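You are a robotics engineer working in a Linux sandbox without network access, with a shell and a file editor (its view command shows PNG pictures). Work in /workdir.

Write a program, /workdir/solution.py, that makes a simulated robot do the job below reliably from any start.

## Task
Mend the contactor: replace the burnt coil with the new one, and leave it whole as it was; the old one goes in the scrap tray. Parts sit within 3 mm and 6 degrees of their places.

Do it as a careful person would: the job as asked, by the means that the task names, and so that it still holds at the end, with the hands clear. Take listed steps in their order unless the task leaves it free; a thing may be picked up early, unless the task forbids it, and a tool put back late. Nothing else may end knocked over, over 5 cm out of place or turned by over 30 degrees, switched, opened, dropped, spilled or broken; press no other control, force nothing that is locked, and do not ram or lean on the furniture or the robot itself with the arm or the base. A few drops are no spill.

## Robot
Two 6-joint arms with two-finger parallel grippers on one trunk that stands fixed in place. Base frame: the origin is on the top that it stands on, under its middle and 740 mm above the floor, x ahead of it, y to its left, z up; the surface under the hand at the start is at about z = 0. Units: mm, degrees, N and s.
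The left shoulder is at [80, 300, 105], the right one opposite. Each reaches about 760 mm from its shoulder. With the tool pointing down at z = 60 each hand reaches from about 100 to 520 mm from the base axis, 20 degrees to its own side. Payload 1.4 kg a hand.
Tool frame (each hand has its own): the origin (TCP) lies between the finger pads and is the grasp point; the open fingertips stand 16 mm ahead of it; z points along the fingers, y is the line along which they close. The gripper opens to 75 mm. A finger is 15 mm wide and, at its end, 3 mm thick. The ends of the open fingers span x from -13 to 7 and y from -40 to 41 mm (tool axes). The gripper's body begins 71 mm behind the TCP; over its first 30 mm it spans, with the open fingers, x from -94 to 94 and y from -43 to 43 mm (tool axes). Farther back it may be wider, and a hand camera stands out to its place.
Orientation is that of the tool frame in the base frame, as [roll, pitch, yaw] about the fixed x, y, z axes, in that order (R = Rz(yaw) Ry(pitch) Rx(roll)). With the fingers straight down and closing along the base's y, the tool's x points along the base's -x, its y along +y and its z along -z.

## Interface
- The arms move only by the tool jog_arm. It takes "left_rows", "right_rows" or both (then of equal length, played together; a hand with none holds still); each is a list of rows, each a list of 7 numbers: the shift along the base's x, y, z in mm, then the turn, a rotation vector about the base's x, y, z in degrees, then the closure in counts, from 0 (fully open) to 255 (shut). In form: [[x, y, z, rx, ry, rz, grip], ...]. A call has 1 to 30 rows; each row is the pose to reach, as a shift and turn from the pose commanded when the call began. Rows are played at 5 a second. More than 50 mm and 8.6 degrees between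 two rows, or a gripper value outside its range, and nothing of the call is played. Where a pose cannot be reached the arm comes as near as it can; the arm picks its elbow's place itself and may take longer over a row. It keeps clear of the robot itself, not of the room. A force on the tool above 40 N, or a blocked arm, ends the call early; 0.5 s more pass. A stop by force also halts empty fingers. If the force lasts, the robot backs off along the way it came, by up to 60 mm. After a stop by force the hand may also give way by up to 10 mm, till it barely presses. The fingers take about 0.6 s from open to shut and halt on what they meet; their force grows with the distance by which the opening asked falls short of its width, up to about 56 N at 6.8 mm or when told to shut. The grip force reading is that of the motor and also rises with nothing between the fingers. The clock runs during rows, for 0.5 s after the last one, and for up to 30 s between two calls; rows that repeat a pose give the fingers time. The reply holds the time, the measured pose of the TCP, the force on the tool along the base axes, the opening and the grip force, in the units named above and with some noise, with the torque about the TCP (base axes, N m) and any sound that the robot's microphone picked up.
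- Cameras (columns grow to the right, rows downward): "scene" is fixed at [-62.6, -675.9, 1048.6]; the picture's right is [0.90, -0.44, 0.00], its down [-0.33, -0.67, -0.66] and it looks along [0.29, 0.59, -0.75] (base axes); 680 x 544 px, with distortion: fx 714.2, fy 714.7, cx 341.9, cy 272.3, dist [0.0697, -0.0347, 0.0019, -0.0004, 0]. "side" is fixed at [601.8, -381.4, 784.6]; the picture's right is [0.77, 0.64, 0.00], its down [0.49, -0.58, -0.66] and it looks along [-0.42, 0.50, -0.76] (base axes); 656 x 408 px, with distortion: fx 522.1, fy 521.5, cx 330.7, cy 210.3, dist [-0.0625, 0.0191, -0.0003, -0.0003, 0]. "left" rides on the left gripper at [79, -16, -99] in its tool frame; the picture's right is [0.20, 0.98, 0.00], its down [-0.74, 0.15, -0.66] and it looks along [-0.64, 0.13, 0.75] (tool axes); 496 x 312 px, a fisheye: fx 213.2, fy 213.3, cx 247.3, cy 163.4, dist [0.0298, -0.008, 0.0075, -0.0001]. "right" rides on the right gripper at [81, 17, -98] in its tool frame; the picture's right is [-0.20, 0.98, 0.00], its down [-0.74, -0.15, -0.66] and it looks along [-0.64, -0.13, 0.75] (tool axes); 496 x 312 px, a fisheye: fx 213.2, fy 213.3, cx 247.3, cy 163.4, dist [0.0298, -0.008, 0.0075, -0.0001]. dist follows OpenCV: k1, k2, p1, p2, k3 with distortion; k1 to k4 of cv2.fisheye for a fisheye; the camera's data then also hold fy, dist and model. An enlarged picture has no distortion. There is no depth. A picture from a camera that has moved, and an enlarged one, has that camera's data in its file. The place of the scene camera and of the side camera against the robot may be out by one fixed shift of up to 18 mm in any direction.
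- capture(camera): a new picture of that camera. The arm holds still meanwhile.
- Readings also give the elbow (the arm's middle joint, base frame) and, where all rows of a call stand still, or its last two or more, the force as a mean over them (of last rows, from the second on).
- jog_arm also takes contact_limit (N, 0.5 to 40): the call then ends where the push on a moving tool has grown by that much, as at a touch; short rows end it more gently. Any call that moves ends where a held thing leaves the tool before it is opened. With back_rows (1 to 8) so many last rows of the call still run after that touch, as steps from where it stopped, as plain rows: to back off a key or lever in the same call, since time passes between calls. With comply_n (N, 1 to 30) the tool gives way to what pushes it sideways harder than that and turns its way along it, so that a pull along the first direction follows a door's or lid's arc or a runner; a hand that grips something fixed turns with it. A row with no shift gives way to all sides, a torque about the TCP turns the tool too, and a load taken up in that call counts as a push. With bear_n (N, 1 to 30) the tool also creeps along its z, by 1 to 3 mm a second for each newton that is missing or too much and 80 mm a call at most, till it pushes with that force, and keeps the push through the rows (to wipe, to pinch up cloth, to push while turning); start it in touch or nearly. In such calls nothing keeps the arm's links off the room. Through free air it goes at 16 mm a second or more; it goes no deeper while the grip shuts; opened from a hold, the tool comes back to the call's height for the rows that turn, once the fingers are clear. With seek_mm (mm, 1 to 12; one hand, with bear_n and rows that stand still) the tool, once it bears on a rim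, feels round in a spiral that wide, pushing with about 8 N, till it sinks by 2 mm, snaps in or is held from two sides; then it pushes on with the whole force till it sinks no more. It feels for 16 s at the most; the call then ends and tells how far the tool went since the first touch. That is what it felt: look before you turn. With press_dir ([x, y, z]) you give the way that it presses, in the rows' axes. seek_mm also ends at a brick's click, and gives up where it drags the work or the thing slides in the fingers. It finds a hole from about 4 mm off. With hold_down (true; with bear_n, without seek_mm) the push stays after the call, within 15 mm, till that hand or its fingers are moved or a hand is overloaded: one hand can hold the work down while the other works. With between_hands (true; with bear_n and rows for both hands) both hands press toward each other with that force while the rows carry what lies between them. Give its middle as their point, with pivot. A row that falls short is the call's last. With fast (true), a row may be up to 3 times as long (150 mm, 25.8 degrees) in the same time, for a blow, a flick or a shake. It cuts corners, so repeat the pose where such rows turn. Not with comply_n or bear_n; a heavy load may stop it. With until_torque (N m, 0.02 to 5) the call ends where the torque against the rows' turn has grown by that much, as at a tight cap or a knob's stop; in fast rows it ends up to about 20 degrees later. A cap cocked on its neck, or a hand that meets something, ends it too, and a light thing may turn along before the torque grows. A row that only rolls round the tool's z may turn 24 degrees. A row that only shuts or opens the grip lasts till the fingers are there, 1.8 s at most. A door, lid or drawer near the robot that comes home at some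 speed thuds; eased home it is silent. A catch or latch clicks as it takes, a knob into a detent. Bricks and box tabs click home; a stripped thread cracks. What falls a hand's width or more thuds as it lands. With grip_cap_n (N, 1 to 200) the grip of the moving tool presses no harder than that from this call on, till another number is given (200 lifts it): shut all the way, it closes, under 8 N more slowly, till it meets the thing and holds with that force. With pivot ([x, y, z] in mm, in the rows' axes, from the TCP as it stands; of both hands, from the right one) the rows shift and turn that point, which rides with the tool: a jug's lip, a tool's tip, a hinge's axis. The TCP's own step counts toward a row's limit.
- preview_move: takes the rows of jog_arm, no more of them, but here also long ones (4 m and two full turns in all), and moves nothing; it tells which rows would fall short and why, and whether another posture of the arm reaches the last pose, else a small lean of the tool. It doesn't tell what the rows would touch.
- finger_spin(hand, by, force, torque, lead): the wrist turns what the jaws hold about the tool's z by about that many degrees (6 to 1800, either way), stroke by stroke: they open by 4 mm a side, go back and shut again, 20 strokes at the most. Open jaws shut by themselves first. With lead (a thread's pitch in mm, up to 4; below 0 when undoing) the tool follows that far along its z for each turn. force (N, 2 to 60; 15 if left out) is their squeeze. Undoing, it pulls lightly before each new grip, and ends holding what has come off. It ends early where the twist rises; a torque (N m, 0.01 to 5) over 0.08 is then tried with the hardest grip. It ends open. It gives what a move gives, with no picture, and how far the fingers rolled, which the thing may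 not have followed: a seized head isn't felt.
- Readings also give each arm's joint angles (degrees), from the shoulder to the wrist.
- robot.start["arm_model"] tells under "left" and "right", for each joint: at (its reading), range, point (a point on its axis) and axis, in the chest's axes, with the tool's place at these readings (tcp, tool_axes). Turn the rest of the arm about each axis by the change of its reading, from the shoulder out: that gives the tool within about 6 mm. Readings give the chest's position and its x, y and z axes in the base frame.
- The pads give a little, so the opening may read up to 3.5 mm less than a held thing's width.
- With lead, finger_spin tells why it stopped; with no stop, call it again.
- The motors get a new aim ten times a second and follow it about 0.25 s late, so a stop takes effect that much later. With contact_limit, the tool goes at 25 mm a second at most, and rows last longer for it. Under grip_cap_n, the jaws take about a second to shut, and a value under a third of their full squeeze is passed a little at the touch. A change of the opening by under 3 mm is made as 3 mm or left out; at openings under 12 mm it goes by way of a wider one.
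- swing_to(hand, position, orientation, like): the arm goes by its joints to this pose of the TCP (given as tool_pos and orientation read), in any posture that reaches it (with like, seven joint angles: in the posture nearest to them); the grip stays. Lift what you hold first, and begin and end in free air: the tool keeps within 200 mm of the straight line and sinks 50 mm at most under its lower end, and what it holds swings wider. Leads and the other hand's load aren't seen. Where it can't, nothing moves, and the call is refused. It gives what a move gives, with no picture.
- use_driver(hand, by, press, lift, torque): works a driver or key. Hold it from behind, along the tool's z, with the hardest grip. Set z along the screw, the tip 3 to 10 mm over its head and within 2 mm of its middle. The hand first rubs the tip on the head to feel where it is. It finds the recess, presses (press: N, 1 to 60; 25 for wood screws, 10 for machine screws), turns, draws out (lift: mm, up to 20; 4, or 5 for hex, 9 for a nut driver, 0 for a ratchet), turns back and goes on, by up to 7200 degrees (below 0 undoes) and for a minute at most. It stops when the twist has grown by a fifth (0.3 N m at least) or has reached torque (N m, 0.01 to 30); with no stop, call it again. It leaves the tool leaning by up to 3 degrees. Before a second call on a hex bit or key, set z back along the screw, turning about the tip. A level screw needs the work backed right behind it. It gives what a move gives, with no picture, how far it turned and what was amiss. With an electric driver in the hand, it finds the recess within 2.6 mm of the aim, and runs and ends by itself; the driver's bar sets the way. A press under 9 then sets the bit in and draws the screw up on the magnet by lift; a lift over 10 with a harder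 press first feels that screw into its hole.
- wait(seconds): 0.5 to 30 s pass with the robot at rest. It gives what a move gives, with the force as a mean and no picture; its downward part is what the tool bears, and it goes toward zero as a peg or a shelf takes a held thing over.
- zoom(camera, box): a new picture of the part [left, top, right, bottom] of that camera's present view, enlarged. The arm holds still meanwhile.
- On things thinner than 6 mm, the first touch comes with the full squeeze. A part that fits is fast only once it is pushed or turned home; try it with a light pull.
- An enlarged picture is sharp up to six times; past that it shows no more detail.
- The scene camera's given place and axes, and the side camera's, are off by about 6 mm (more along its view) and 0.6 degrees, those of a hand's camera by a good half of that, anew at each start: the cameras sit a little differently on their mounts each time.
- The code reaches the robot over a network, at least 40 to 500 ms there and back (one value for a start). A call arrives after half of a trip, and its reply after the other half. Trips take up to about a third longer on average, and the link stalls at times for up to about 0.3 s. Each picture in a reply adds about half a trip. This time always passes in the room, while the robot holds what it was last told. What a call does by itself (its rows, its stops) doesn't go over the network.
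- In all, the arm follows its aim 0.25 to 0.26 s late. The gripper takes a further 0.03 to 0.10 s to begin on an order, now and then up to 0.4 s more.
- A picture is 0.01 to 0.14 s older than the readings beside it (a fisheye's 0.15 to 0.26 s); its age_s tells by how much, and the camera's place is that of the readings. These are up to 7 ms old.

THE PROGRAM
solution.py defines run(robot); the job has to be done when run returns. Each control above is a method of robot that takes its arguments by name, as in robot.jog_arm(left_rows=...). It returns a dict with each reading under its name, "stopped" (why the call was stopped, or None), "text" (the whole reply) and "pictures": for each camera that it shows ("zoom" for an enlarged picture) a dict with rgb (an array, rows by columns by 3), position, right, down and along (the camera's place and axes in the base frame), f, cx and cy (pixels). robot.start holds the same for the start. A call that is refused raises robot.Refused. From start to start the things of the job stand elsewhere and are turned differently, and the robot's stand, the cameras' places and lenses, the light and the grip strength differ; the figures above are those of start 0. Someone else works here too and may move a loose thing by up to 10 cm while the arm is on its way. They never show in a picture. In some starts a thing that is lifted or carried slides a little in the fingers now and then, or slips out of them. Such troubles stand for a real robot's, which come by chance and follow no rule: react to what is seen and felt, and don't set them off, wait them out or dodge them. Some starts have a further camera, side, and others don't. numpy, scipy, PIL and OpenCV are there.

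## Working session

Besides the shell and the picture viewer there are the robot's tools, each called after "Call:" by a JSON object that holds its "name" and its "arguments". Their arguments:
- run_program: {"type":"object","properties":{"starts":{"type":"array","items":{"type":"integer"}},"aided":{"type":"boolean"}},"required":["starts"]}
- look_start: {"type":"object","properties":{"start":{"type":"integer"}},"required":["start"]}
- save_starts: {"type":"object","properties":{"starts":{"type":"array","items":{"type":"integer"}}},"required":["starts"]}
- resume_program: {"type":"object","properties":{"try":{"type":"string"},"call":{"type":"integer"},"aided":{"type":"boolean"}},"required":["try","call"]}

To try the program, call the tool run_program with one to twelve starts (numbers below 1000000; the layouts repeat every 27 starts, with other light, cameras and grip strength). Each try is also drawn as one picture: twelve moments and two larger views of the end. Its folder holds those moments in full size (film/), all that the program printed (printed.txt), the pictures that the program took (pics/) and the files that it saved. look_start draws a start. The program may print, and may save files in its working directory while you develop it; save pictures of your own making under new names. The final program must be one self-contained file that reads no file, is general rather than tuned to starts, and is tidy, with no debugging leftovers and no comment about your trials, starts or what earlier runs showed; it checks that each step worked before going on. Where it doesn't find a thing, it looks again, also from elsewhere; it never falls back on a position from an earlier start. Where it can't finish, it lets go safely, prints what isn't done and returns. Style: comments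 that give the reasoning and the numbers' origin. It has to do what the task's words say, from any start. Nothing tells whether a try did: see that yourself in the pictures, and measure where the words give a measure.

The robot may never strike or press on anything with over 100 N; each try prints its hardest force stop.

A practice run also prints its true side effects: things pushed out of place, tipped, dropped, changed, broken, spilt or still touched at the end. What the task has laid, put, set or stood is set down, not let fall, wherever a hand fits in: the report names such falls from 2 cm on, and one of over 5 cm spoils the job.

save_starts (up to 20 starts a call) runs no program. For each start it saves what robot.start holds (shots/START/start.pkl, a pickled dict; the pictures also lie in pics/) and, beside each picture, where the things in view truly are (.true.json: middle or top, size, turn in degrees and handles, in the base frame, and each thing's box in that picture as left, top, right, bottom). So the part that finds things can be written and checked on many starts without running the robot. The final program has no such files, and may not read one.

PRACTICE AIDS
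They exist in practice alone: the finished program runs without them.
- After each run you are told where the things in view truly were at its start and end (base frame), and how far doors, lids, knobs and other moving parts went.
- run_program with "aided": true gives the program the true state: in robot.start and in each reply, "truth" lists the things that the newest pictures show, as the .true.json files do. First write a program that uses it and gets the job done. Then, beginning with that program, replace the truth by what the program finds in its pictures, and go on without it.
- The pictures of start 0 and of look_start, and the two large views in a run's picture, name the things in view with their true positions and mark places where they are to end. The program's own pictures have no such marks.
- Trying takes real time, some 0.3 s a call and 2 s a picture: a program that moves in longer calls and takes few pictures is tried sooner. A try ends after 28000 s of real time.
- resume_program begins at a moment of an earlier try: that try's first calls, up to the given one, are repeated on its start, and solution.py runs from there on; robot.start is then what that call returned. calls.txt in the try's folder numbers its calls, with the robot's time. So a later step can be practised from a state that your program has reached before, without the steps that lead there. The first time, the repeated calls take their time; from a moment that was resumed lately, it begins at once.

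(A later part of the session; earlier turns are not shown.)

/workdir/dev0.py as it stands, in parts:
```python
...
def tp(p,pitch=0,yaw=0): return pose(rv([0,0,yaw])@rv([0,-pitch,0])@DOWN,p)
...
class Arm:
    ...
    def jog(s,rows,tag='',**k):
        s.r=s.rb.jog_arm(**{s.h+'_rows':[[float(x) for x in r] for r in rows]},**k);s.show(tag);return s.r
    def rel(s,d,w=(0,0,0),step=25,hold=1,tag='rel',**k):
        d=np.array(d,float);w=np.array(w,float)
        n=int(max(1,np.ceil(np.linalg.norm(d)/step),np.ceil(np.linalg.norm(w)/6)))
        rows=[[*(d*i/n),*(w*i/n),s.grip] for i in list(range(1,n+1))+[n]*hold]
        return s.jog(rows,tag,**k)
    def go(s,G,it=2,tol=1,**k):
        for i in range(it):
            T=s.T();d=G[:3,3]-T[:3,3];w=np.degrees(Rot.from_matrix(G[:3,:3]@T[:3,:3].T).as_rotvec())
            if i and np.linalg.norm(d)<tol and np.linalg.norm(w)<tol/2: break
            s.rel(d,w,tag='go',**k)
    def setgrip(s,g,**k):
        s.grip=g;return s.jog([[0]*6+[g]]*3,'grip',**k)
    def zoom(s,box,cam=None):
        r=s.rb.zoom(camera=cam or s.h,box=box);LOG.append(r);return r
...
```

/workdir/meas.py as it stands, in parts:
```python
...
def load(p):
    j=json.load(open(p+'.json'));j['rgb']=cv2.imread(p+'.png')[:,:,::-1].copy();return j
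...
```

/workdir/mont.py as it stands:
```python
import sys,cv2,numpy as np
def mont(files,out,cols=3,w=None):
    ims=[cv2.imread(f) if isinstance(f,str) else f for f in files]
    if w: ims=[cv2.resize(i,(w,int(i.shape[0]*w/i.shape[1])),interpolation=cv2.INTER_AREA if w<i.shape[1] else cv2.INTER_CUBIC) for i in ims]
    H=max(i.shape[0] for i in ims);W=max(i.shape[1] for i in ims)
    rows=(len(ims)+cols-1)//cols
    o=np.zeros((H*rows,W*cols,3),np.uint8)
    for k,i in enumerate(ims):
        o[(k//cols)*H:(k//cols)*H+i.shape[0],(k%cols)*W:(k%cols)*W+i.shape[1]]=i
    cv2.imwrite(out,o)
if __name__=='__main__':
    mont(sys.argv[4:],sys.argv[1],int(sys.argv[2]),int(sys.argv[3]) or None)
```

View /workdir/v/b.png

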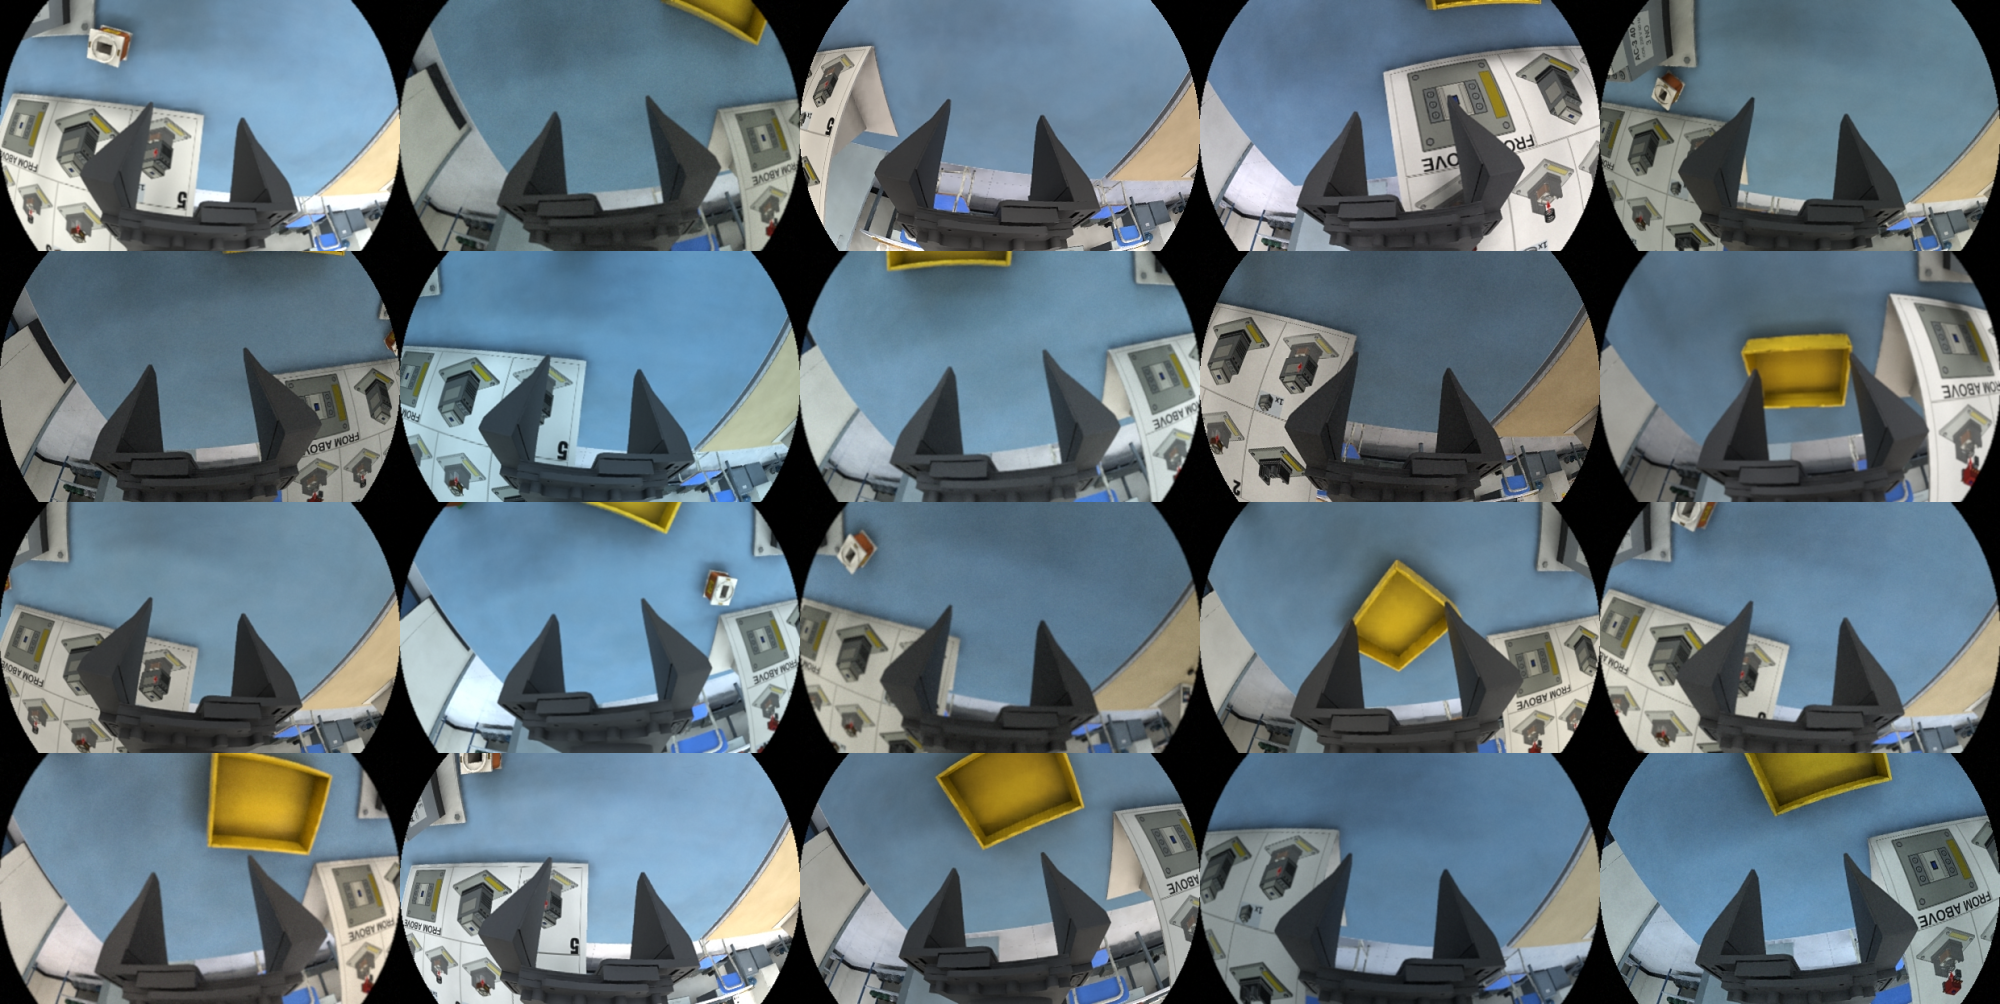

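```bash
cd /workdir; cat > vis.py <<'E'
import numpy as np, cv2
from scipy.spatial import ConvexHull
from scipy.spatial.transform import Rotation as Rot
from scipy.ndimage import maximum_filter1d, gaussian_filter1d

def turn(v): return Rot.from_rotvec(np.radians(v)).as_matrix()
def pose(R=np.eye(3),p=(0,0,0)):
    T=np.eye(4);T[:3,:3]=R;T[:3,3]=p;return T
def shift(*p): return pose(p=p)
def inv(T): return pose(T[:3,:3].T,-T[:3,:3].T@T[:3,3])
def carry(T,P): return np.asarray(P,float)@T[:3,:3].T+T[:3,3]
def twist(d): return pose(turn(d[3:]),d[:3])
def untwist(T): return np.r_[T[:3,3],np.degrees(Rot.from_matrix(T[:3,:3]).as_rotvec())]

class Solid:
    """convex hull of points"""
    def __init__(s,pts,colour,edges=True,tag=''):
        pts=np.array(pts,float);s.pts=pts;s.colour=np.array(colour,float);s.tag=tag
        h=ConvexHull(pts)
        eq=[]
        for e in h.equations:
            if not any(np.abs(e-o).max()<1e-5 for o in eq): eq.append(e)
        s.planes=np.array(eq)
        s.edges=[]
        if edges:
            on=np.abs(pts@s.planes[:,:3].T+s.planes[:,3])<1e-5
            for i in h.vertices:
                for j in h.vertices:
                    f=np.flatnonzero(on[i]&on[j])
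                    if i<j and len(f)>=2: s.edges.append((i,j))
def box(x,y,z,colour,**k):
    return Solid([(a,b,c) for a in x for b in y for c in z],colour,**k)
def prism(cx,cy,r,z,colour,n=12,phase=0,**k):
    a=np.radians(phase+np.arange(n)*360/n)
    return Solid([(cx+r*np.cos(t),cy+r*np.sin(t),c) for t in a for c in z],colour,**k)

class Shape:
    def __init__(s,solids,step=1.5):
        s.solids=solids
        P=[];D=[];I=[]
        for k,o in enumerate(solids):
            for i,j in o.edges:
                a,b=o.pts[i],o.pts[j];L=np.linalg.norm(b-a)
                if L<1.2: continue
                n=max(1,int(L/step))
                for t in (np.arange(n)+.5)/n:
                    P.append(a+(b-a)*t);D.append((b-a)/L);I.append((k,i,j,t))
        s.P=np.array(P).reshape(-1,3);s.D=np.array(D).reshape(-1,3);s.I=I
    def cast(s,o,d):
        best=np.full(len(d),np.inf);col=np.zeros((len(d),3));nor=np.zeros((len(d),3));idx=np.full(len(d),-1)
        for k,so in enumerate(s.solids):
            num=-(so.planes[:,:3]@o+so.planes[:,3]);den=d@so.planes[:,:3].T
            den[np.abs(den)<1e-12]=1e-12
            t=num/den
            tin=np.where(den<0,t,-np.inf);f=tin.argmax(1);tin=tin.max(1)
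            hit=(tin<np.where(den>0,t,np.inf).min(1))&(tin>0)&(tin<best)
            best[hit]=tin[hit];col[hit]=so.colour;nor[hit]=so.planes[f[hit],:3];idx[hit]=k
        return best,col,nor,idx

class View:
    def __init__(s,pic):
        s.rgb=pic['rgb'];s.f=pic['f'];s.c=np.array([pic['cx'],pic['cy']])
        R=np.array([pic['right'],pic['down'],pic['along']]).T
        s.T=pose(Rot.from_matrix(R).as_matrix(),pic['position'])
        s.img=cv2.GaussianBlur(s.rgb.astype(np.float32),(0,0),.7)
    def px(s,X): return X[...,:2]/np.maximum(X[...,2:],1e-3)*s.f+s.c
    def rays(s,uv): return np.c_[(uv-s.c)/s.f,np.ones(len(uv))]
TABLE=(105,150,185)
def trace(scene,rays):
    best=np.full(len(rays),np.inf);col=np.tile(np.array(TABLE,float),(len(rays),1));nor=np.zeros((len(rays),3));who=np.full(len(rays),-1)
    for k,(sh,T) in enumerate(scene):
        Ti=inv(T);t,c,n,_=sh.cast(Ti[:3,3],rays@Ti[:3,:3].T)
        m=t<best;best[m]=t[m];col[m]=c[m];nor[m]=n[m]@T[:3,:3].T;who[m]=k
    return best,col,nor,who
def samples(view,shape,T,others=()):
    scene=[(shape,T),*others]
    X=carry(T,shape.P);uv=view.px(X);h,w=view.rgb.shape[:2]
    tan=view.px(X+.01*shape.D@T[:3,:3].T)-uv;L=np.linalg.norm(tan,axis=1)
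    ok=(X[:,2]>20)&(uv>3).all(1)&(uv<[w-4,h-4]).all(1)&(L>.002*view.f/np.abs(X[:,2]))
    i=np.flatnonzero(ok)
    i=i[trace(scene,view.rays(uv[i]))[0]>X[i,2]-.35]
    n=np.c_[-tan[i,1],tan[i,0]]/L[i,None]
    a=trace(scene,view.rays(uv[i]-.8*n));b=trace(scene,view.rays(uv[i]+.8*n))
    c=b[1]-a[1]
    real=(np.linalg.norm(c,axis=1)>1)|(np.linalg.norm(a[2]-b[2],axis=1)>.7)|(np.abs(np.minimum(a[0],1e4)-np.minimum(b[0],1e4))>5)
    return i[real],X[i][real],uv[i][real],n[real],c[real]
def responses(view,uv,n,c,R):
    s=np.arange(-R-1,R+2.);t=np.c_[n[:,1],-n[:,0]]
    prof=0
    for k in (-1.5,0,1.5):
        m=(uv[:,None]+s[None,:,None]*n[:,None]+k*t[:,None]).astype(np.float32)
        prof=prof+cv2.remap(view.img,m[...,0],m[...,1],cv2.INTER_LINEAR,borderMode=cv2.BORDER_REPLICATE)/3
    g=(prof[:,2:]-prof[:,:-2])/2
    size=np.linalg.norm(c,axis=1)
    signed=np.einsum('nsk,nk->ns',g,c/np.maximum(size,1)[:,None])
    return np.where((size>55)[:,None],signed,np.linalg.norm(g,axis=2))
def peaks(r,floor=2.5,K=5):
    a,b,c=r[:,:-2],r[:,1:-1],r[:,2:]
    v=np.where((b>=a)&(b>c)&(b>floor),b,0)
    k=np.argsort(-v,axis=1)[:,:K];ii=np.arange(len(r))[:,None]
    off=k+1-(r.shape[1]-1)/2+.5*(a-c)[ii,k]/np.minimum((a-2*b+c)[ii,k],-1e-6)*(v[ii,k]>0)
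    v=v[ii,k]
    return off,v/(v+6)
def jac(view,X,n,T):
    z=X[:,2]
    g=view.f*np.c_[n[:,0]/z,n[:,1]/z,-(n*X[:,:2]).sum(1)/z**2]
    return np.c_[g,np.radians(np.cross(X-T[:3,3],g))]
def draw(view,scene,scale=2,colours=((255,0,0),(0,255,0),(255,0,255),(0,255,255),(255,255,0),(0,0,255))):
    im=cv2.resize(view.rgb,None,fx=scale,fy=scale,interpolation=cv2.INTER_CUBIC)
    for k,(sh,T) in enumerate(scene):
        if not len(sh.P): continue
        _,_,uv,_,_=samples(view,sh,T,scene[:k]+scene[k+1:])
        for p in uv: cv2.circle(im,tuple(int(round(x)) for x in (p+.5)*scale-.5),1 if scale>1.5 else 0,colours[k%len(colours)],-1)
    return im[:,:,::-1].copy()
def fit(view,shape,T,sigma,others=(),rounds=(None,8,4),seed=0):
    """T: shape in camera. sigma: 6 prior std in shape's own axes."""
    T0=T.copy();sigma=np.array(sigma,float);rng=np.random.default_rng(seed)
    for R in rounds:
        i,X,uv,n,c=samples(view,shape,T,others)
        if len(i)<10: return T,0,np.diag(1/sigma**2)
        B=np.kron(np.eye(2),T[:3,:3]);J=jac(view,X,n,T)@B*sigma
        u0=untwist(inv(T0)@T)/sigma
        wide=R is None
        if wide: R=int(np.clip(2.5*np.linalg.norm(J,axis=1).max(),6,60))
        off,w=peaks(responses(view,uv,n,c,R),K=8 if wide else 3)
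        def refine(u,widths):
            for s in widths:
                e=off-(J@u)[:,None];p=w*np.exp(-.5*(e/s)**2);tot=p.sum(1)
                W=tot/(tot+.1)*min(1,120/len(J))/s**2;d=(p*off).sum(1)/(tot+1e-9)
                H=J.T@(J*W[:,None])+np.eye(6)
                u=np.linalg.solve(H,J.T@(W*d)-u0)
            return u,p.max(1).sum()*min(1,120/len(J))-.5*((u+u0)**2).sum(),H,p.max(1)
        if wide:
            U=rng.normal(size=(3000,6))*1.2;U[0]=0;s=max(1.5,R/10)
            g=np.arange(-R-1,R+2);tab=(w[:,:,None]*np.exp(-.5*((g-off[:,:,None])/s)**2)).max(1);tab[:,[0,-1]]=0
            sub=rng.permutation(len(J))[:300]
            sc=tab[sub,np.clip(np.rint(U@J[sub].T).astype(int)+R+1,0,2*R+2)].sum(1)
            u=max((refine(U[k],np.geomspace(s,1.2,8)) for k in np.argsort(-sc)[:20]),key=lambda r:r[1])[0]
        else: u,_,H,p=refine(np.zeros(6),np.geomspace(R/3,.9,8))
        T=T@twist(u*sigma)
    return T,float((p>.15).mean()),H/np.outer(sigma,sigma)
E
cat > t1.py <<'E'
from vis import *;from meas import load;from mont import mont
PL=(200,200,200);YE=(225,205,60);DK=(60,62,66);GR=(160,168,178);WH=(240,240,240)
sol=[box((-74,60),(-64,64),(0,6),PL),box((-68,-51),(-39.5,39.5),(6,6.05),YE),box((-41,41),(-27,27),(6,24),DK),box((-42,42),(-28,28),(24,93),GR),box((-22,22),(-28,28),(93,113),WH),box((-6,6),(-8,8),(113,113.05),DK)]
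sol+=[box((-42.05,-42),(y-5.5,y+5.5),(76,86),DK) for y in(-17,0,17)]
S=Shape(sol);ims=[]
for n in ['003_start0/pics/008_zoom','003_start0/pics/015_zoom','003_start0/pics/023_zoom','002_start0/pics/006_zoom']:
    v=View(load('runs/'+n));T0=inv(v.T)@shift(300,80,0)
    T,q,H=fit(v,S,T0,[10,10,10,3,3,3],rounds=(None,None,8,4))
    print(q,untwist(shift(300,80,0)@inv(T)@inv(v.T)),(shift(300,80,0)@inv(T))[:3,3]-v.T[:3,3])
    ims.append(draw(v,[(S,T)],1.6))
mont(ims,'v/a.png',2)
E
time python3 t1.py
```

```text
0.8692962103634957 [-5.5 -7.6 -0.  -2.1 -1.  -0.6] [-8.8 -1.2  0.9]
0.8251968503937008 [-6.1 -6.2  0.8 -1.9 -0.9 -0.5] [-8.4 -1.5  1.5]
0.7754137115839244 [-7.  -4.5  0.8 -2.  -1.  -0.6] [-9.  -0.8  1.6]
0.7560386473429952 [ 1.4 24.5 -3.  -1.4  0.2 -0.4] [ 0.8 50.1 13. ]
real	0m1.072s
user	0m1.697s
sys	0m0.106s
```

View /workdir/v/a.png

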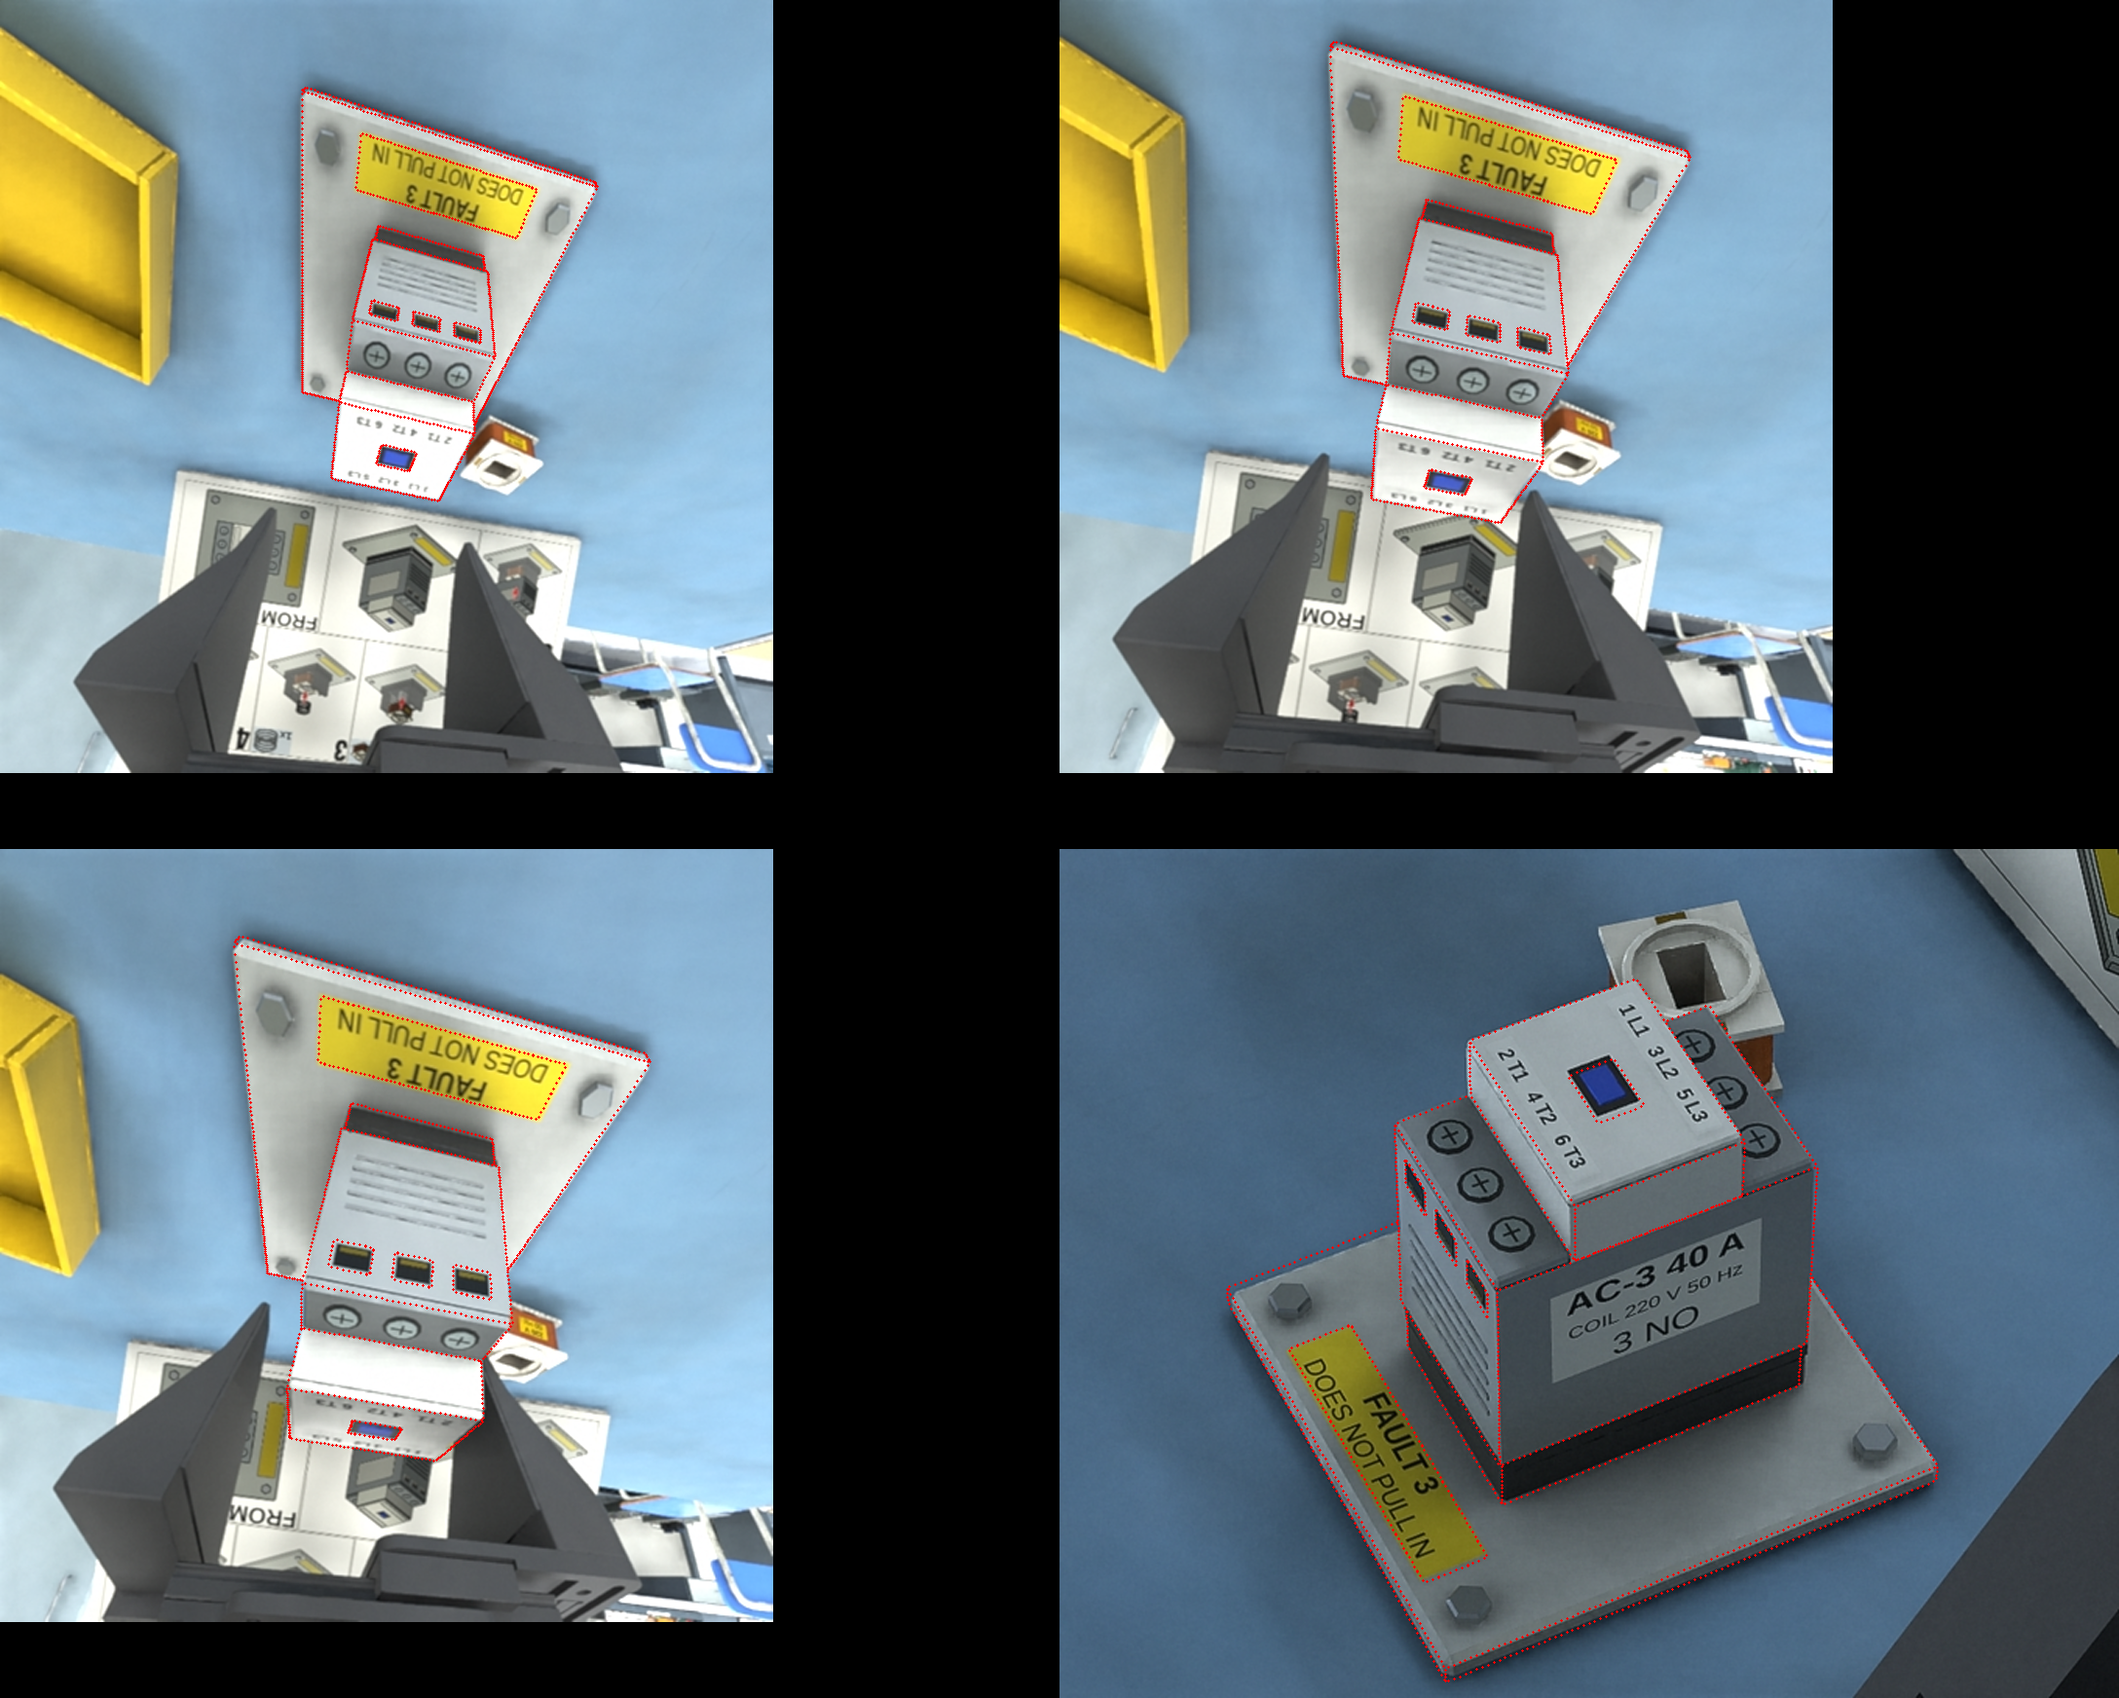

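```bash
cd /workdir; cat >> dev0.py <<'E'
def around(r,cam,P,half):
    """zoom a fixed camera about a point"""
    p=r.start['pictures'][cam] if cam in r.start.get('pictures',{}) else pickle.load(open('/workdir/shots/0/start.pkl','rb'))['pictures'][cam]
    d=np.array(P)-p['position'];z=d@p['along'];u=p['cx']+p['f']*(d@p['right'])/z;v=p['cy']+p['f']*(d@p['down'])/z
    h=half*p['f']/z
    o=r.zoom(camera=cam,box=[int(u-h*1.2),int(v-h),int(u+h*1.2),int(v+h)]);return o
E
cat > solution.py <<'E'
import sys;sys.path.insert(0,'/workdir')
from dev0 import *
def run(robot):
    print([k for k in robot.start])
    a=Arm(robot,'left');a.jog([[0]*7])
    a.rel([9,5,3],[2,1,.6])
    a.zoom([100,20,400,210])
    a.setgrip(255)
    a.zoom([100,20,400,210])
    for i in range(4): a.rel([0,0,5],step=2.5)
    a.zoom([100,20,400,210])
    for i in range(4): a.rel([0,0,26],step=10)
    a.zoom([100,20,400,210]);print(a.r['text'])
    a.rel([-40,120,0])
    around(robot,'scene',[300,60,50],70);print(around(robot,'side',[300,80,50],70)['truth'])
E
```

```text
(no output)
```

Call:
{"name": "resume_program", "arguments": {"try": "003_start0", "call": 20, "aided": true}}

```text
start 0: the program ran to its end; ended at 34 s after 18 calls; force stops 0; side effects: repair cover is still touched; picture: runs/004_start0/film.png
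truly, at the start (base frame, mm): new coil middle [371.0, 173.0, 16.0], turned 78.0 degrees; contactor cover middle [300.0, 80.0, 69.0], turned -90.0 degrees; scrap tray top [285.0, -127.0, 3.0], turned -109.0 degrees; scrap tray middle [285.0, -127.0, 18.0], turned -109.0 degrees; leaflet middle [567.0, 107.0, 133.0], turned -88.0 degrees; green coil middle [150.0, -380.0, 25.0], turned 9.0 degrees
truly, at the end (base frame, mm): new coil middle [371.0, 173.0, 16.0], turned 78.0 degrees; return spring middle [300.0, 80.0, 58.0], turned -90.0 degrees; contact carrier middle [300.0, 80.0, 79.0], turned -90.0 degrees; contactor cover middle [266.0, 199.0, 191.0], turned -90.0 degrees; burnt coil middle [300.0, 80.0, 36.0], turned -90.0 degrees; scrap tray top [285.0, -127.0, 3.0], turned -109.0 degrees; scrap tray middle [285.0, -127.0, 18.0], turned -109.0 degrees; green coil middle [150.0, -380.0, 25.0], turned 9.0 degrees; leaflet middle [567.0, 107.0, 133.0], turned -88.0 degrees
0.8, -3.7] w 55.7 55.7 stop None []
rel t 27.1 p [305.0, 85.7, 129.1] o [176.8, 16.5, 179.4] F [-0.1, 0.6, -3.0] w 55.7 56.0 stop None []
rel t 28.5 p [306.4, 84.7, 159.4] o [177.5, 17.3, 179.6] F [0.9, -0.2, -0.8] w 55.7 56.2 stop None []
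rel t 29.9 p [305.5, 86.0, 187.0] o [177.6, 17.4, 179.6] F [-0.9, 1.5, -3.4] w 55.7 55.7 stop None []
rel t 31.3 p [305.8, 85.3, 213.9] o [177.6, 17.6, 179.5] F [-1.6, 2.0, -4.3] w 55.7 56.0 stop None []
time: 31.3
left_tool_pos: [305.8, 85.3, 213.9]
left_orientation: [177.6, 17.6, 179.5]
left_contact_force: [-1.6, 2.0, -4.3]
left_ft_torque: [-0.08, 0.02, 0.0]
left_grip_width: 55.7
left_grip_force: 56.0
left_joint angles: [43.0, 12.4, 0.0, 69.3, 86.9, 103.6, 41.5]
left_elbow: [116.1, 248.1, 363.1]
right_tool_pos: [398.2, -296.0, 119.5]
right_orientation: [179.7, -1.5, 179.7]
right_contact_force: [0.1, 0.7, 0.0]
right_ft_torque: [0.0, -0.01, 0.02]
right_grip_width: 75.0
right_grip_force: 0.0
right_joint angles: [0.4, 26.3, 0.0, 73.7, 81.6, 89.7, 0.7]
right_elbow: [196.9, -299.1, 342.1]
left joints allow a turn about the tool's z of: [170.0, -70.0]
chest position: [-0.0, 0.2, 104.9]
chest axes: [[1.0, 0.0, 0.0], [0.0, 1.0, 0.0], [0.0, 0.0, 1.0]]
rel t 33.5 p [269.2, 204.0, 214.0] o [176.6, 17.8, 179.6] F [0.4, -1.0, 0.2] w 55.7 55.7 stop None []
[{'name': 'new coil', 'centre': [371.0, 173.0, 16.0], 'size': [46.0, 38.0, 31.0], 'yaw': 78.0, 'tilt': 0, 'foot_top_z': [0.0, 31.0]}, {'name': 'return spring', 'centre': [300.0, 80.0, 58.0], 'size': [30.0, 30.0, 20.0], 'yaw': -90.0, 'tilt': 0, 'foot_top_z': [48.0, 68.0]}, {'name': 'contact carrier', 'centre': [300.0, 80.0, 79.0], 'size': [40.0, 62.0, 50.0], 'yaw': -90.0, 'tilt': 0, 'foot_top_z': [54.0, 104.0]}, {'name': 'contactor cover', 'centre': [266.0, 199.0, 191.0], 'size': [56.0, 84.0, 89.0], 'yaw': -90.0, 'tilt': 2, 'foot_top_z': [145.0, 237.0]}, {'name': 'burnt coil', 'centre': [300.0, 80.0, 36.0], 'size': [46.0, 38.0, 31.0], 'yaw': -90.0, 'tilt': 0, 'foot_top_z': [20.0, 51.0]}, {'name': 'scrap tray', 'top': [285.0, -127.0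, 3.0], 'size': [128.0, 98.0], 'yaw': -109.0}, {'name': 'scrap tray', 'centre': [285.0, -127.0, 18.0], 'size': [140.0, 110.0, 35.0], 'yaw': -109.0, 'tilt': 0, 'foot_top_z': [0.0, 35.0]}, {'name': 'green coil', 'centre': [150.0, -380.0, 25.0], 'size': [50.0, 50.0, 50.0], 'yaw': 9.0, 'tilt': 0, 'foot_top_z': [0.0, 50.0]}, {'name': 'leaflet', 'centre': [567.0, 107.0, 133.0], 'size': [420.0, 193.0, 265.0], 'yaw': -88.0, 'tilt': 0, 'foot_top_z': [0.0, 265.0]}]
```

```bash
cd /workdir; head -12 runs/004_start0/printed.txt;ls runs/004_start0/pics/*.png; python3 mont.py v/a.png 3 0 $(ls runs/004_start0/pics/*zoom.png | tail -6)
```

```text
['stopped', 'text', 'time', 'left_tool_pos', 'left_orientation', 'left_contact_force', 'left_ft_torque', 'left_grip_width', 'left_grip_force', 'left_joint angles', 'left_elbow', 'right_tool_pos', 'right_orientation', 'right_contact_force', 'right_ft_torque', 'right_grip_width', 'right_grip_force', 'right_joint angles', 'right_elbow', 'chest position', 'chest axes', '1.15 times; it has an f, cx and cy of its own', 'truth', 'pictures', 'arm_model']
 t 17.8 p [298.9, 80.7, 89.3] o [179.6, 19.6, 179.7] F [-1.4, 0.5, -1.5] w 75.0 0.0 stop None []
rel t 18.8 p [305.6, 83.1, 92.5] o [178.1, 18.7, 179.9] F [-1.7, 1.7, -0.4] w 75.0 0.1 stop None []
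grip t 20.4 p [305.8, 86.5, 92.2] o [177.3, 18.4, 179.5] F [-3.5, 1.5, -0.1] w 55.7 56.2 stop None []
rel t 21.8 p [305.8, 86.6, 92.4] o [177.3, 18.3, 179.5] F [-3.6, 3.9, -5.3] w 55.7 55.8 stop None []
rel t 23.0 p [305.6, 86.4, 92.7] o [177.2, 17.9, 179.5] F [-3.0, 4.3, -6.4] w 55.7 56.4 stop None []
rel t 24.2 p [305.1, 85.9, 93.0] o [177.0, 17.3, 179.5] F [-2.8, 4.9, -10.0] w 55.7 55.8 stop None []
rel t 25.4 p [305.2, 85.3, 102.4] o [176.9, 16.6, 179.4] F [-0.2, 0.8, -3.7] w 55.7 55.7 stop None []
rel t 27.1 p [305.0, 85.7, 129.1] o [176.8, 16.5, 179.4] F [-0.1, 0.6, -3.0] w 55.7 56.0 stop None []
rel t 28.5 p [306.4, 84.7, 159.4] o [177.5, 17.3, 179.6] F [0.9, -0.2, -0.8] w 55.7 56.2 stop None []
rel t 29.9 p [305.5, 86.0, 187.0] o [177.6, 17.4, 179.6] F [-0.9, 1.5, -3.4] w 55.7 55.7 stop None []
rel t 31.3 p [305.8, 85.3, 213.9] o [177.6, 17.6, 179.5] F [-1.6, 2.0, -4.3] w 55.7 56.0 stop None []
runs/004_start0/pics/024_zoom.png
runs/004_start0/pics/027_zoom.png
runs/004_start0/pics/029_zoom.png
runs/004_start0/pics/035_zoom.png
runs/004_start0/pics/041_zoom.png
runs/004_start0/pics/044_zoom.png
runs/004_start0/pics/045_zoom.png
```

View /workdir/v/a.png

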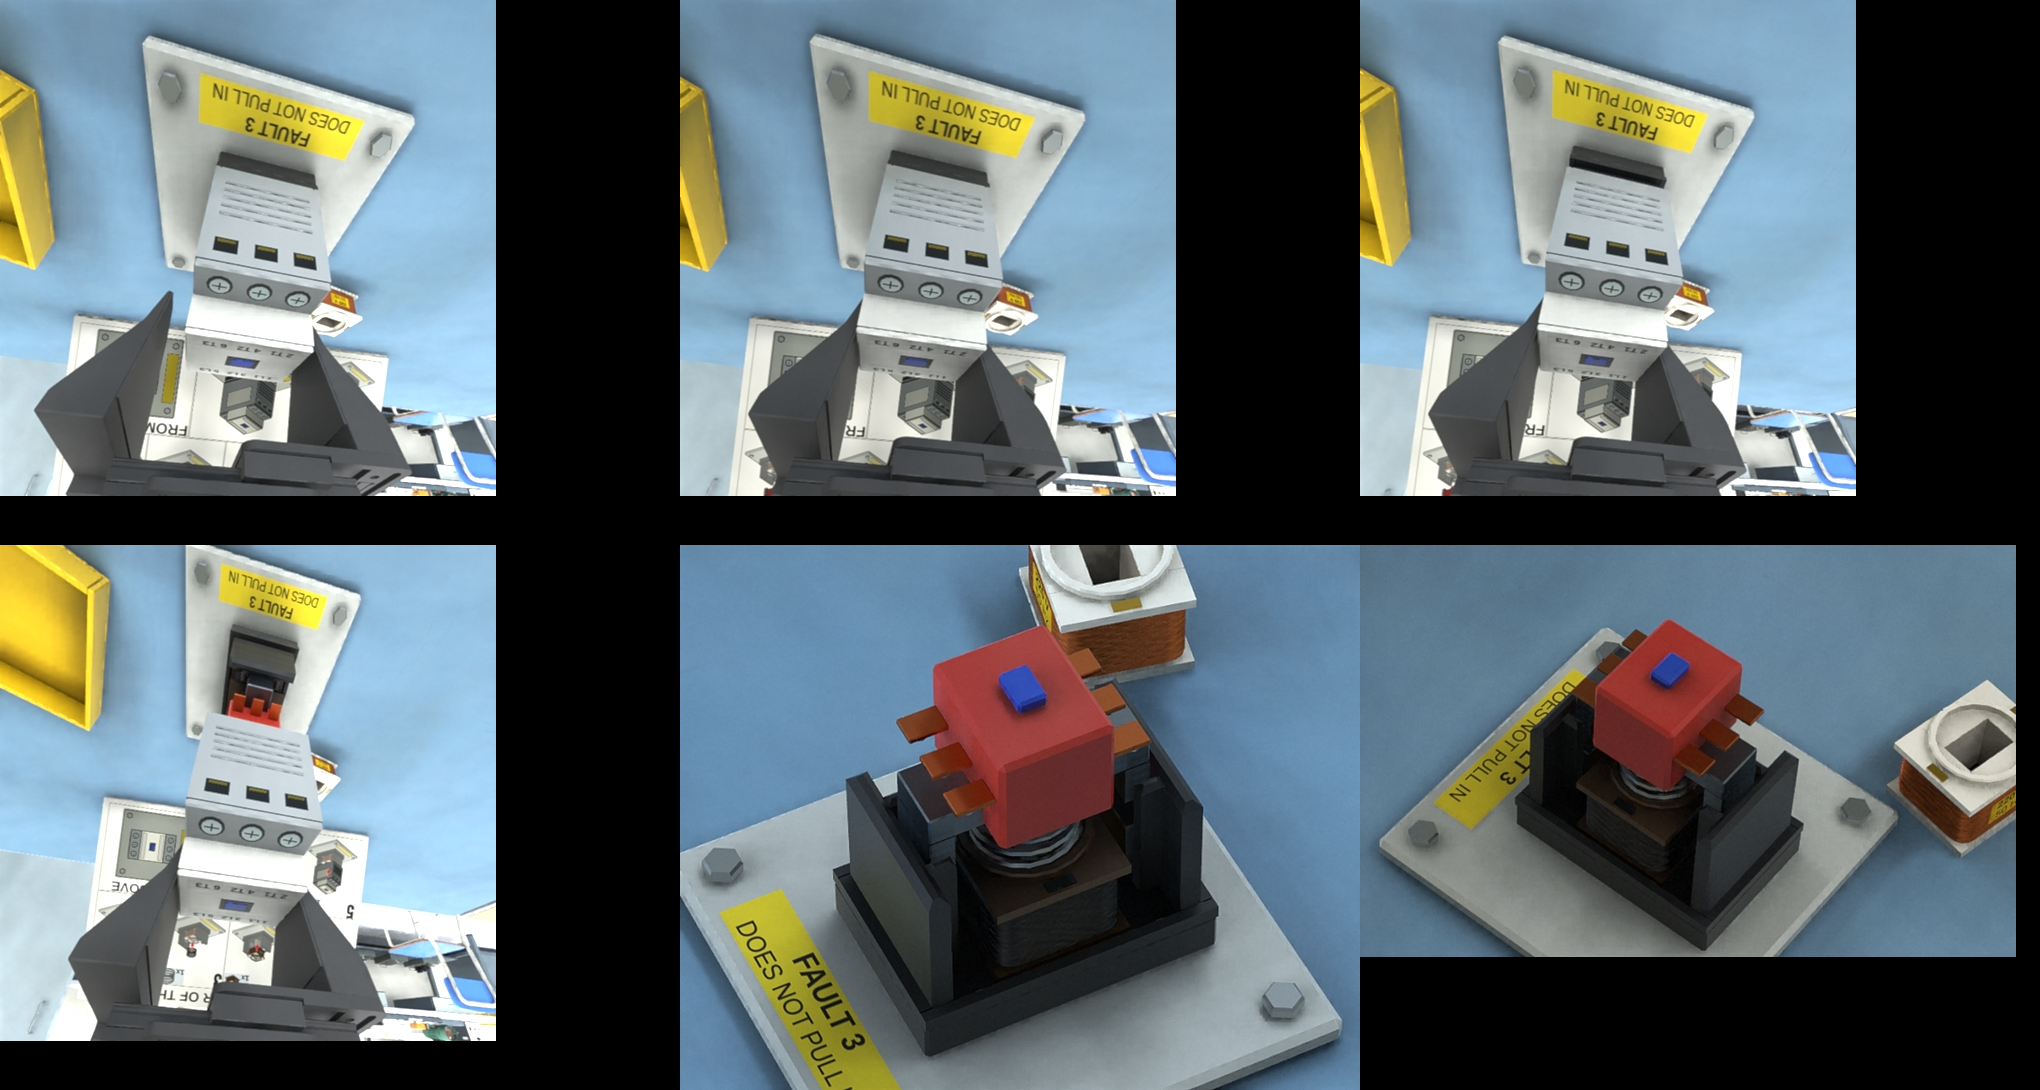

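```bash
cd /workdir; cat >> dev0.py <<'E'
def window(a,P,half):
    """zoom hand camera about world point"""
    T=a.T();s=1 if a.h=='right' else -1
    c=T[:3,:3]@[79,16.3*s,-98.5]+T[:3,3]
    R=T[:3,:3]@np.array([[-.2*s,.98,0],[-.74,-.15*s,-.66],[-.64,-.13*s,.75]]).T
    d=R.T@(np.array(P)-c);th=np.arctan2(np.hypot(d[0],d[1]),d[2]);u=d[:2]/np.hypot(d[0],d[1])*th*(1+.03*th**2)*213.2+[247.3,163.4]
    h=half/np.linalg.norm(d)*213
    return a.zoom([int(max(0,u[0]-h)),int(max(0,u[1]-h)),int(u[0]+h),int(u[1]+h)])
def tr(r,*n):
    print([(t['name'],t['centre'],t['yaw'],t['tilt']) for t in r['truth'] if 'centre' in t and t['name'] in n])
E
cat > solution.py <<'E'
import sys;sys.path.insert(0,'/workdir')
from dev0 import *
def run(robot):
    a=Arm(robot,'left',255);b=Arm(robot,'right')
    a.go(tp([270,330,120],18),it=1);a.go(tp([270,330,85],18))
    a.rel([0,0,-25],step=3,contact_limit=4)
    a.zoom([100,20,400,210])
    a.setgrip(0);a.rel([0,0,70]);a.zoom([100,20,400,210])
    b.r=a.r
    b.go(tp([330,-200,130],10,20),it=1);b.go(tp([300,-50,100],25,80))
    def obs():
        window(b,[300,80,55],60);around(robot,'scene',[300,60,50],60);around(robot,'side',[300,80,50],60)
    obs()
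    O=np.array([309,86,0])
    def mine(z):
        a.go(tp(O+[0,0,z],15));a.zoom([100,20,400,210]);window(a,O+[0,0,60],60)
    a.go(tp(O+[0,60,160],15),it=1);mine(150)
    a.go(tp(O+[0,0,92],15),it=3);a.setgrip(255);a.zoom([100,20,400,210]);obs()
    a.rel([0,0,25],step=4);window(b,[300,80,80],70);a.rel([0,0,45],step=8);a.zoom([100,20,400,210]);window(a,a.T()[:3,3]-[0,0,15],45);window(b,[300,80,140],50)
    a.go(tp([360,300,150],15),it=1);a.go(tp([360,300,50],15))
    obs()
    a.rel([0,0,-25],step=3,contact_limit=4)
    a.setgrip(0);a.rel([0,0,70]);tr(a.zoom([100,20,400,210]),'contact carrier','contactor cover','return spring')
    a.go(tp(O+[0,60,130],15),it=1);mine(120)
E
```

```text
(no output)
```

Call:
{"name": "resume_program", "arguments": {"try": "004_start0", "call": 38, "aided": true}}

```text
start 0: the program ran to its end; ended at 83 s after 48 calls; force stops 0; side effects: none; picture: runs/005_start0/film.png
truly, at the start (base frame, mm): new coil middle [371.0, 173.0, 16.0], turned 78.0 degrees; contactor cover middle [300.0, 80.0, 69.0], turned -90.0 degrees; scrap tray top [285.0, -127.0, 3.0], turned -109.0 degrees; scrap tray middle [285.0, -127.0, 18.0], turned -109.0 degrees; leaflet middle [567.0, 107.0, 133.0], turned -88.0 degrees; green coil middle [150.0, -380.0, 25.0], turned 9.0 degrees
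truly, at the end (base frame, mm): new coil middle [371.0, 173.0, 16.0], turned 78.0 degrees; return spring middle [299.0, 81.0, 58.0], turned -91.0 degrees; contact carrier middle [356.0, 300.0, 25.0], turned -91.0 degrees; contactor cover middle [269.0, 329.0, 45.0], turned -89.0 degrees; burnt coil middle [300.0, 80.0, 36.0], turned -90.0 degrees; scrap tray top [285.0, -127.0, 3.0], turned -109.0 degrees; scrap tray middle [285.0, -127.0, 18.0], turned -109.0 degrees; leaflet middle [567.0, 107.0, 133.0], turned -88.0 degrees; green coil middle [150.0, -380.0, 25.0], turned 9.0 degrees
43.6 p [270.0, 329.6, 135.3] o [-179.7, 18.2, -179.8] F [-1.0, -0.7, -1.6] w 74.8 0.0 stop None []
go t 45.6 p [328.5, -199.9, 130.3] o [179.7, 9.4, -159.8] F [1.7, 0.4, 0.7] w 75.0 0.0 stop None []
go t 48.7 p [301.0, -52.7, 100.8] o [-179.7, 25.3, -100.9] F [-2.1, -2.6, -1.2] w 75.0 0.1 stop None []
go t 49.8 p [299.1, -50.4, 99.1] o [-180.0, 25.3, -100.0] F [-1.7, -1.1, -0.5] w 75.0 0.2 stop None []
go t 52.8 p [309.1, 146.0, 162.0] o [-180.0, 15.2, 179.7] F [-3.1, 2.2, -2.1] w 74.8 0.1 stop None []
go t 54.2 p [308.2, 87.7, 151.4] o [-179.9, 14.7, 179.8] F [-1.6, 2.4, -1.1] w 74.8 0.0 stop None []
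go t 55.3 p [309.0, 86.6, 150.6] o [179.9, 14.9, -180.0] F [-1.6, 1.6, -0.6] w 74.8 0.1 stop None []
go t 57.0 p [310.4, 83.1, 96.3] o [-179.6, 15.4, -179.8] F [1.5, -0.8, 1.4] w 74.8 0.1 stop None []
go t 58.1 p [308.8, 85.0, 91.2] o [179.8, 15.3, -179.9] F [0.5, 0.0, -0.3] w 74.8 0.1 stop None []
go t 59.1 p [309.4, 86.2, 91.2] o [179.8, 15.2, -179.8] F [-0.6, -0.2, 0.1] w 74.8 0.1 stop None []
grip t 60.8 p [309.5, 86.3, 91.1] o [179.8, 15.2, -179.8] F [-0.6, -0.4, 1.4] w 39.5 55.4 stop None []
rel t 63.7 p [307.4, 88.2, 108.7] o [179.0, 14.2, -180.0] F [-1.5, 0.6, -2.6] w 39.5 55.6 stop None []
rel t 65.9 p [307.4, 89.1, 154.5] o [179.2, 14.4, -179.9] F [-1.5, 2.0, -3.0] w 39.5 56.0 stop None []
go t 69.0 p [357.1, 298.0, 151.8] o [179.6, 14.3, -179.7] F [-1.3, 0.6, -2.9] w 39.5 56.3 stop None []
go t 70.8 p [361.8, 301.7, 53.2] o [-179.5, 15.9, -179.9] F [0.4, -0.2, -0.6] w 39.5 56.3 stop None []
go t 71.9 p [361.3, 300.2, 50.3] o [-179.6, 15.2, 179.7] F [0.6, 0.4, -0.3] w 39.5 56.0 stop None []
rel t 74.6 p [362.0, 300.1, 36.0] o [-179.7, 15.1, 179.7] F [-1.3, -0.5, -1.4] w 39.5 55.8 stop stopped in row 8 (left hand): the force on the tool changed by as much as was asked; the commanded pose now lies on the row's line, as far along as the tool got []
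grip t 76.0 p [362.2, 299.4, 36.3] o [-179.7, 15.1, 179.6] F [-1.4, -0.9, -0.1] w 74.5 0.0 stop None []
rel t 77.4 p [363.2, 298.9, 100.3] o [-179.6, 14.3, 179.6] F [0.0, 0.0, -1.4] w 74.5 0.1 stop None []
[('contact carrier', [356.0, 300.0, 25.0], -91.0, 0), ('contactor cover', [269.0, 329.0, 45.0], -89.0, 0)]
go t 79.8 p [307.4, 146.0, 135.2] o [-179.7, 15.9, 179.6] F [-1.5, 1.3, -1.3] w 74.5 0.0 stop None []
go t 81.2 p [307.3, 89.6, 120.0] o [179.7, 14.6, 179.9] F [-2.0, 2.4, -0.6] w 74.5 0.0 stop None []
go t 82.3 p [310.3, 85.2, 119.8] o [179.8, 15.1, -179.9] F [-0.5, 1.4, 0.2] w 74.5 0.1 stop None []
```

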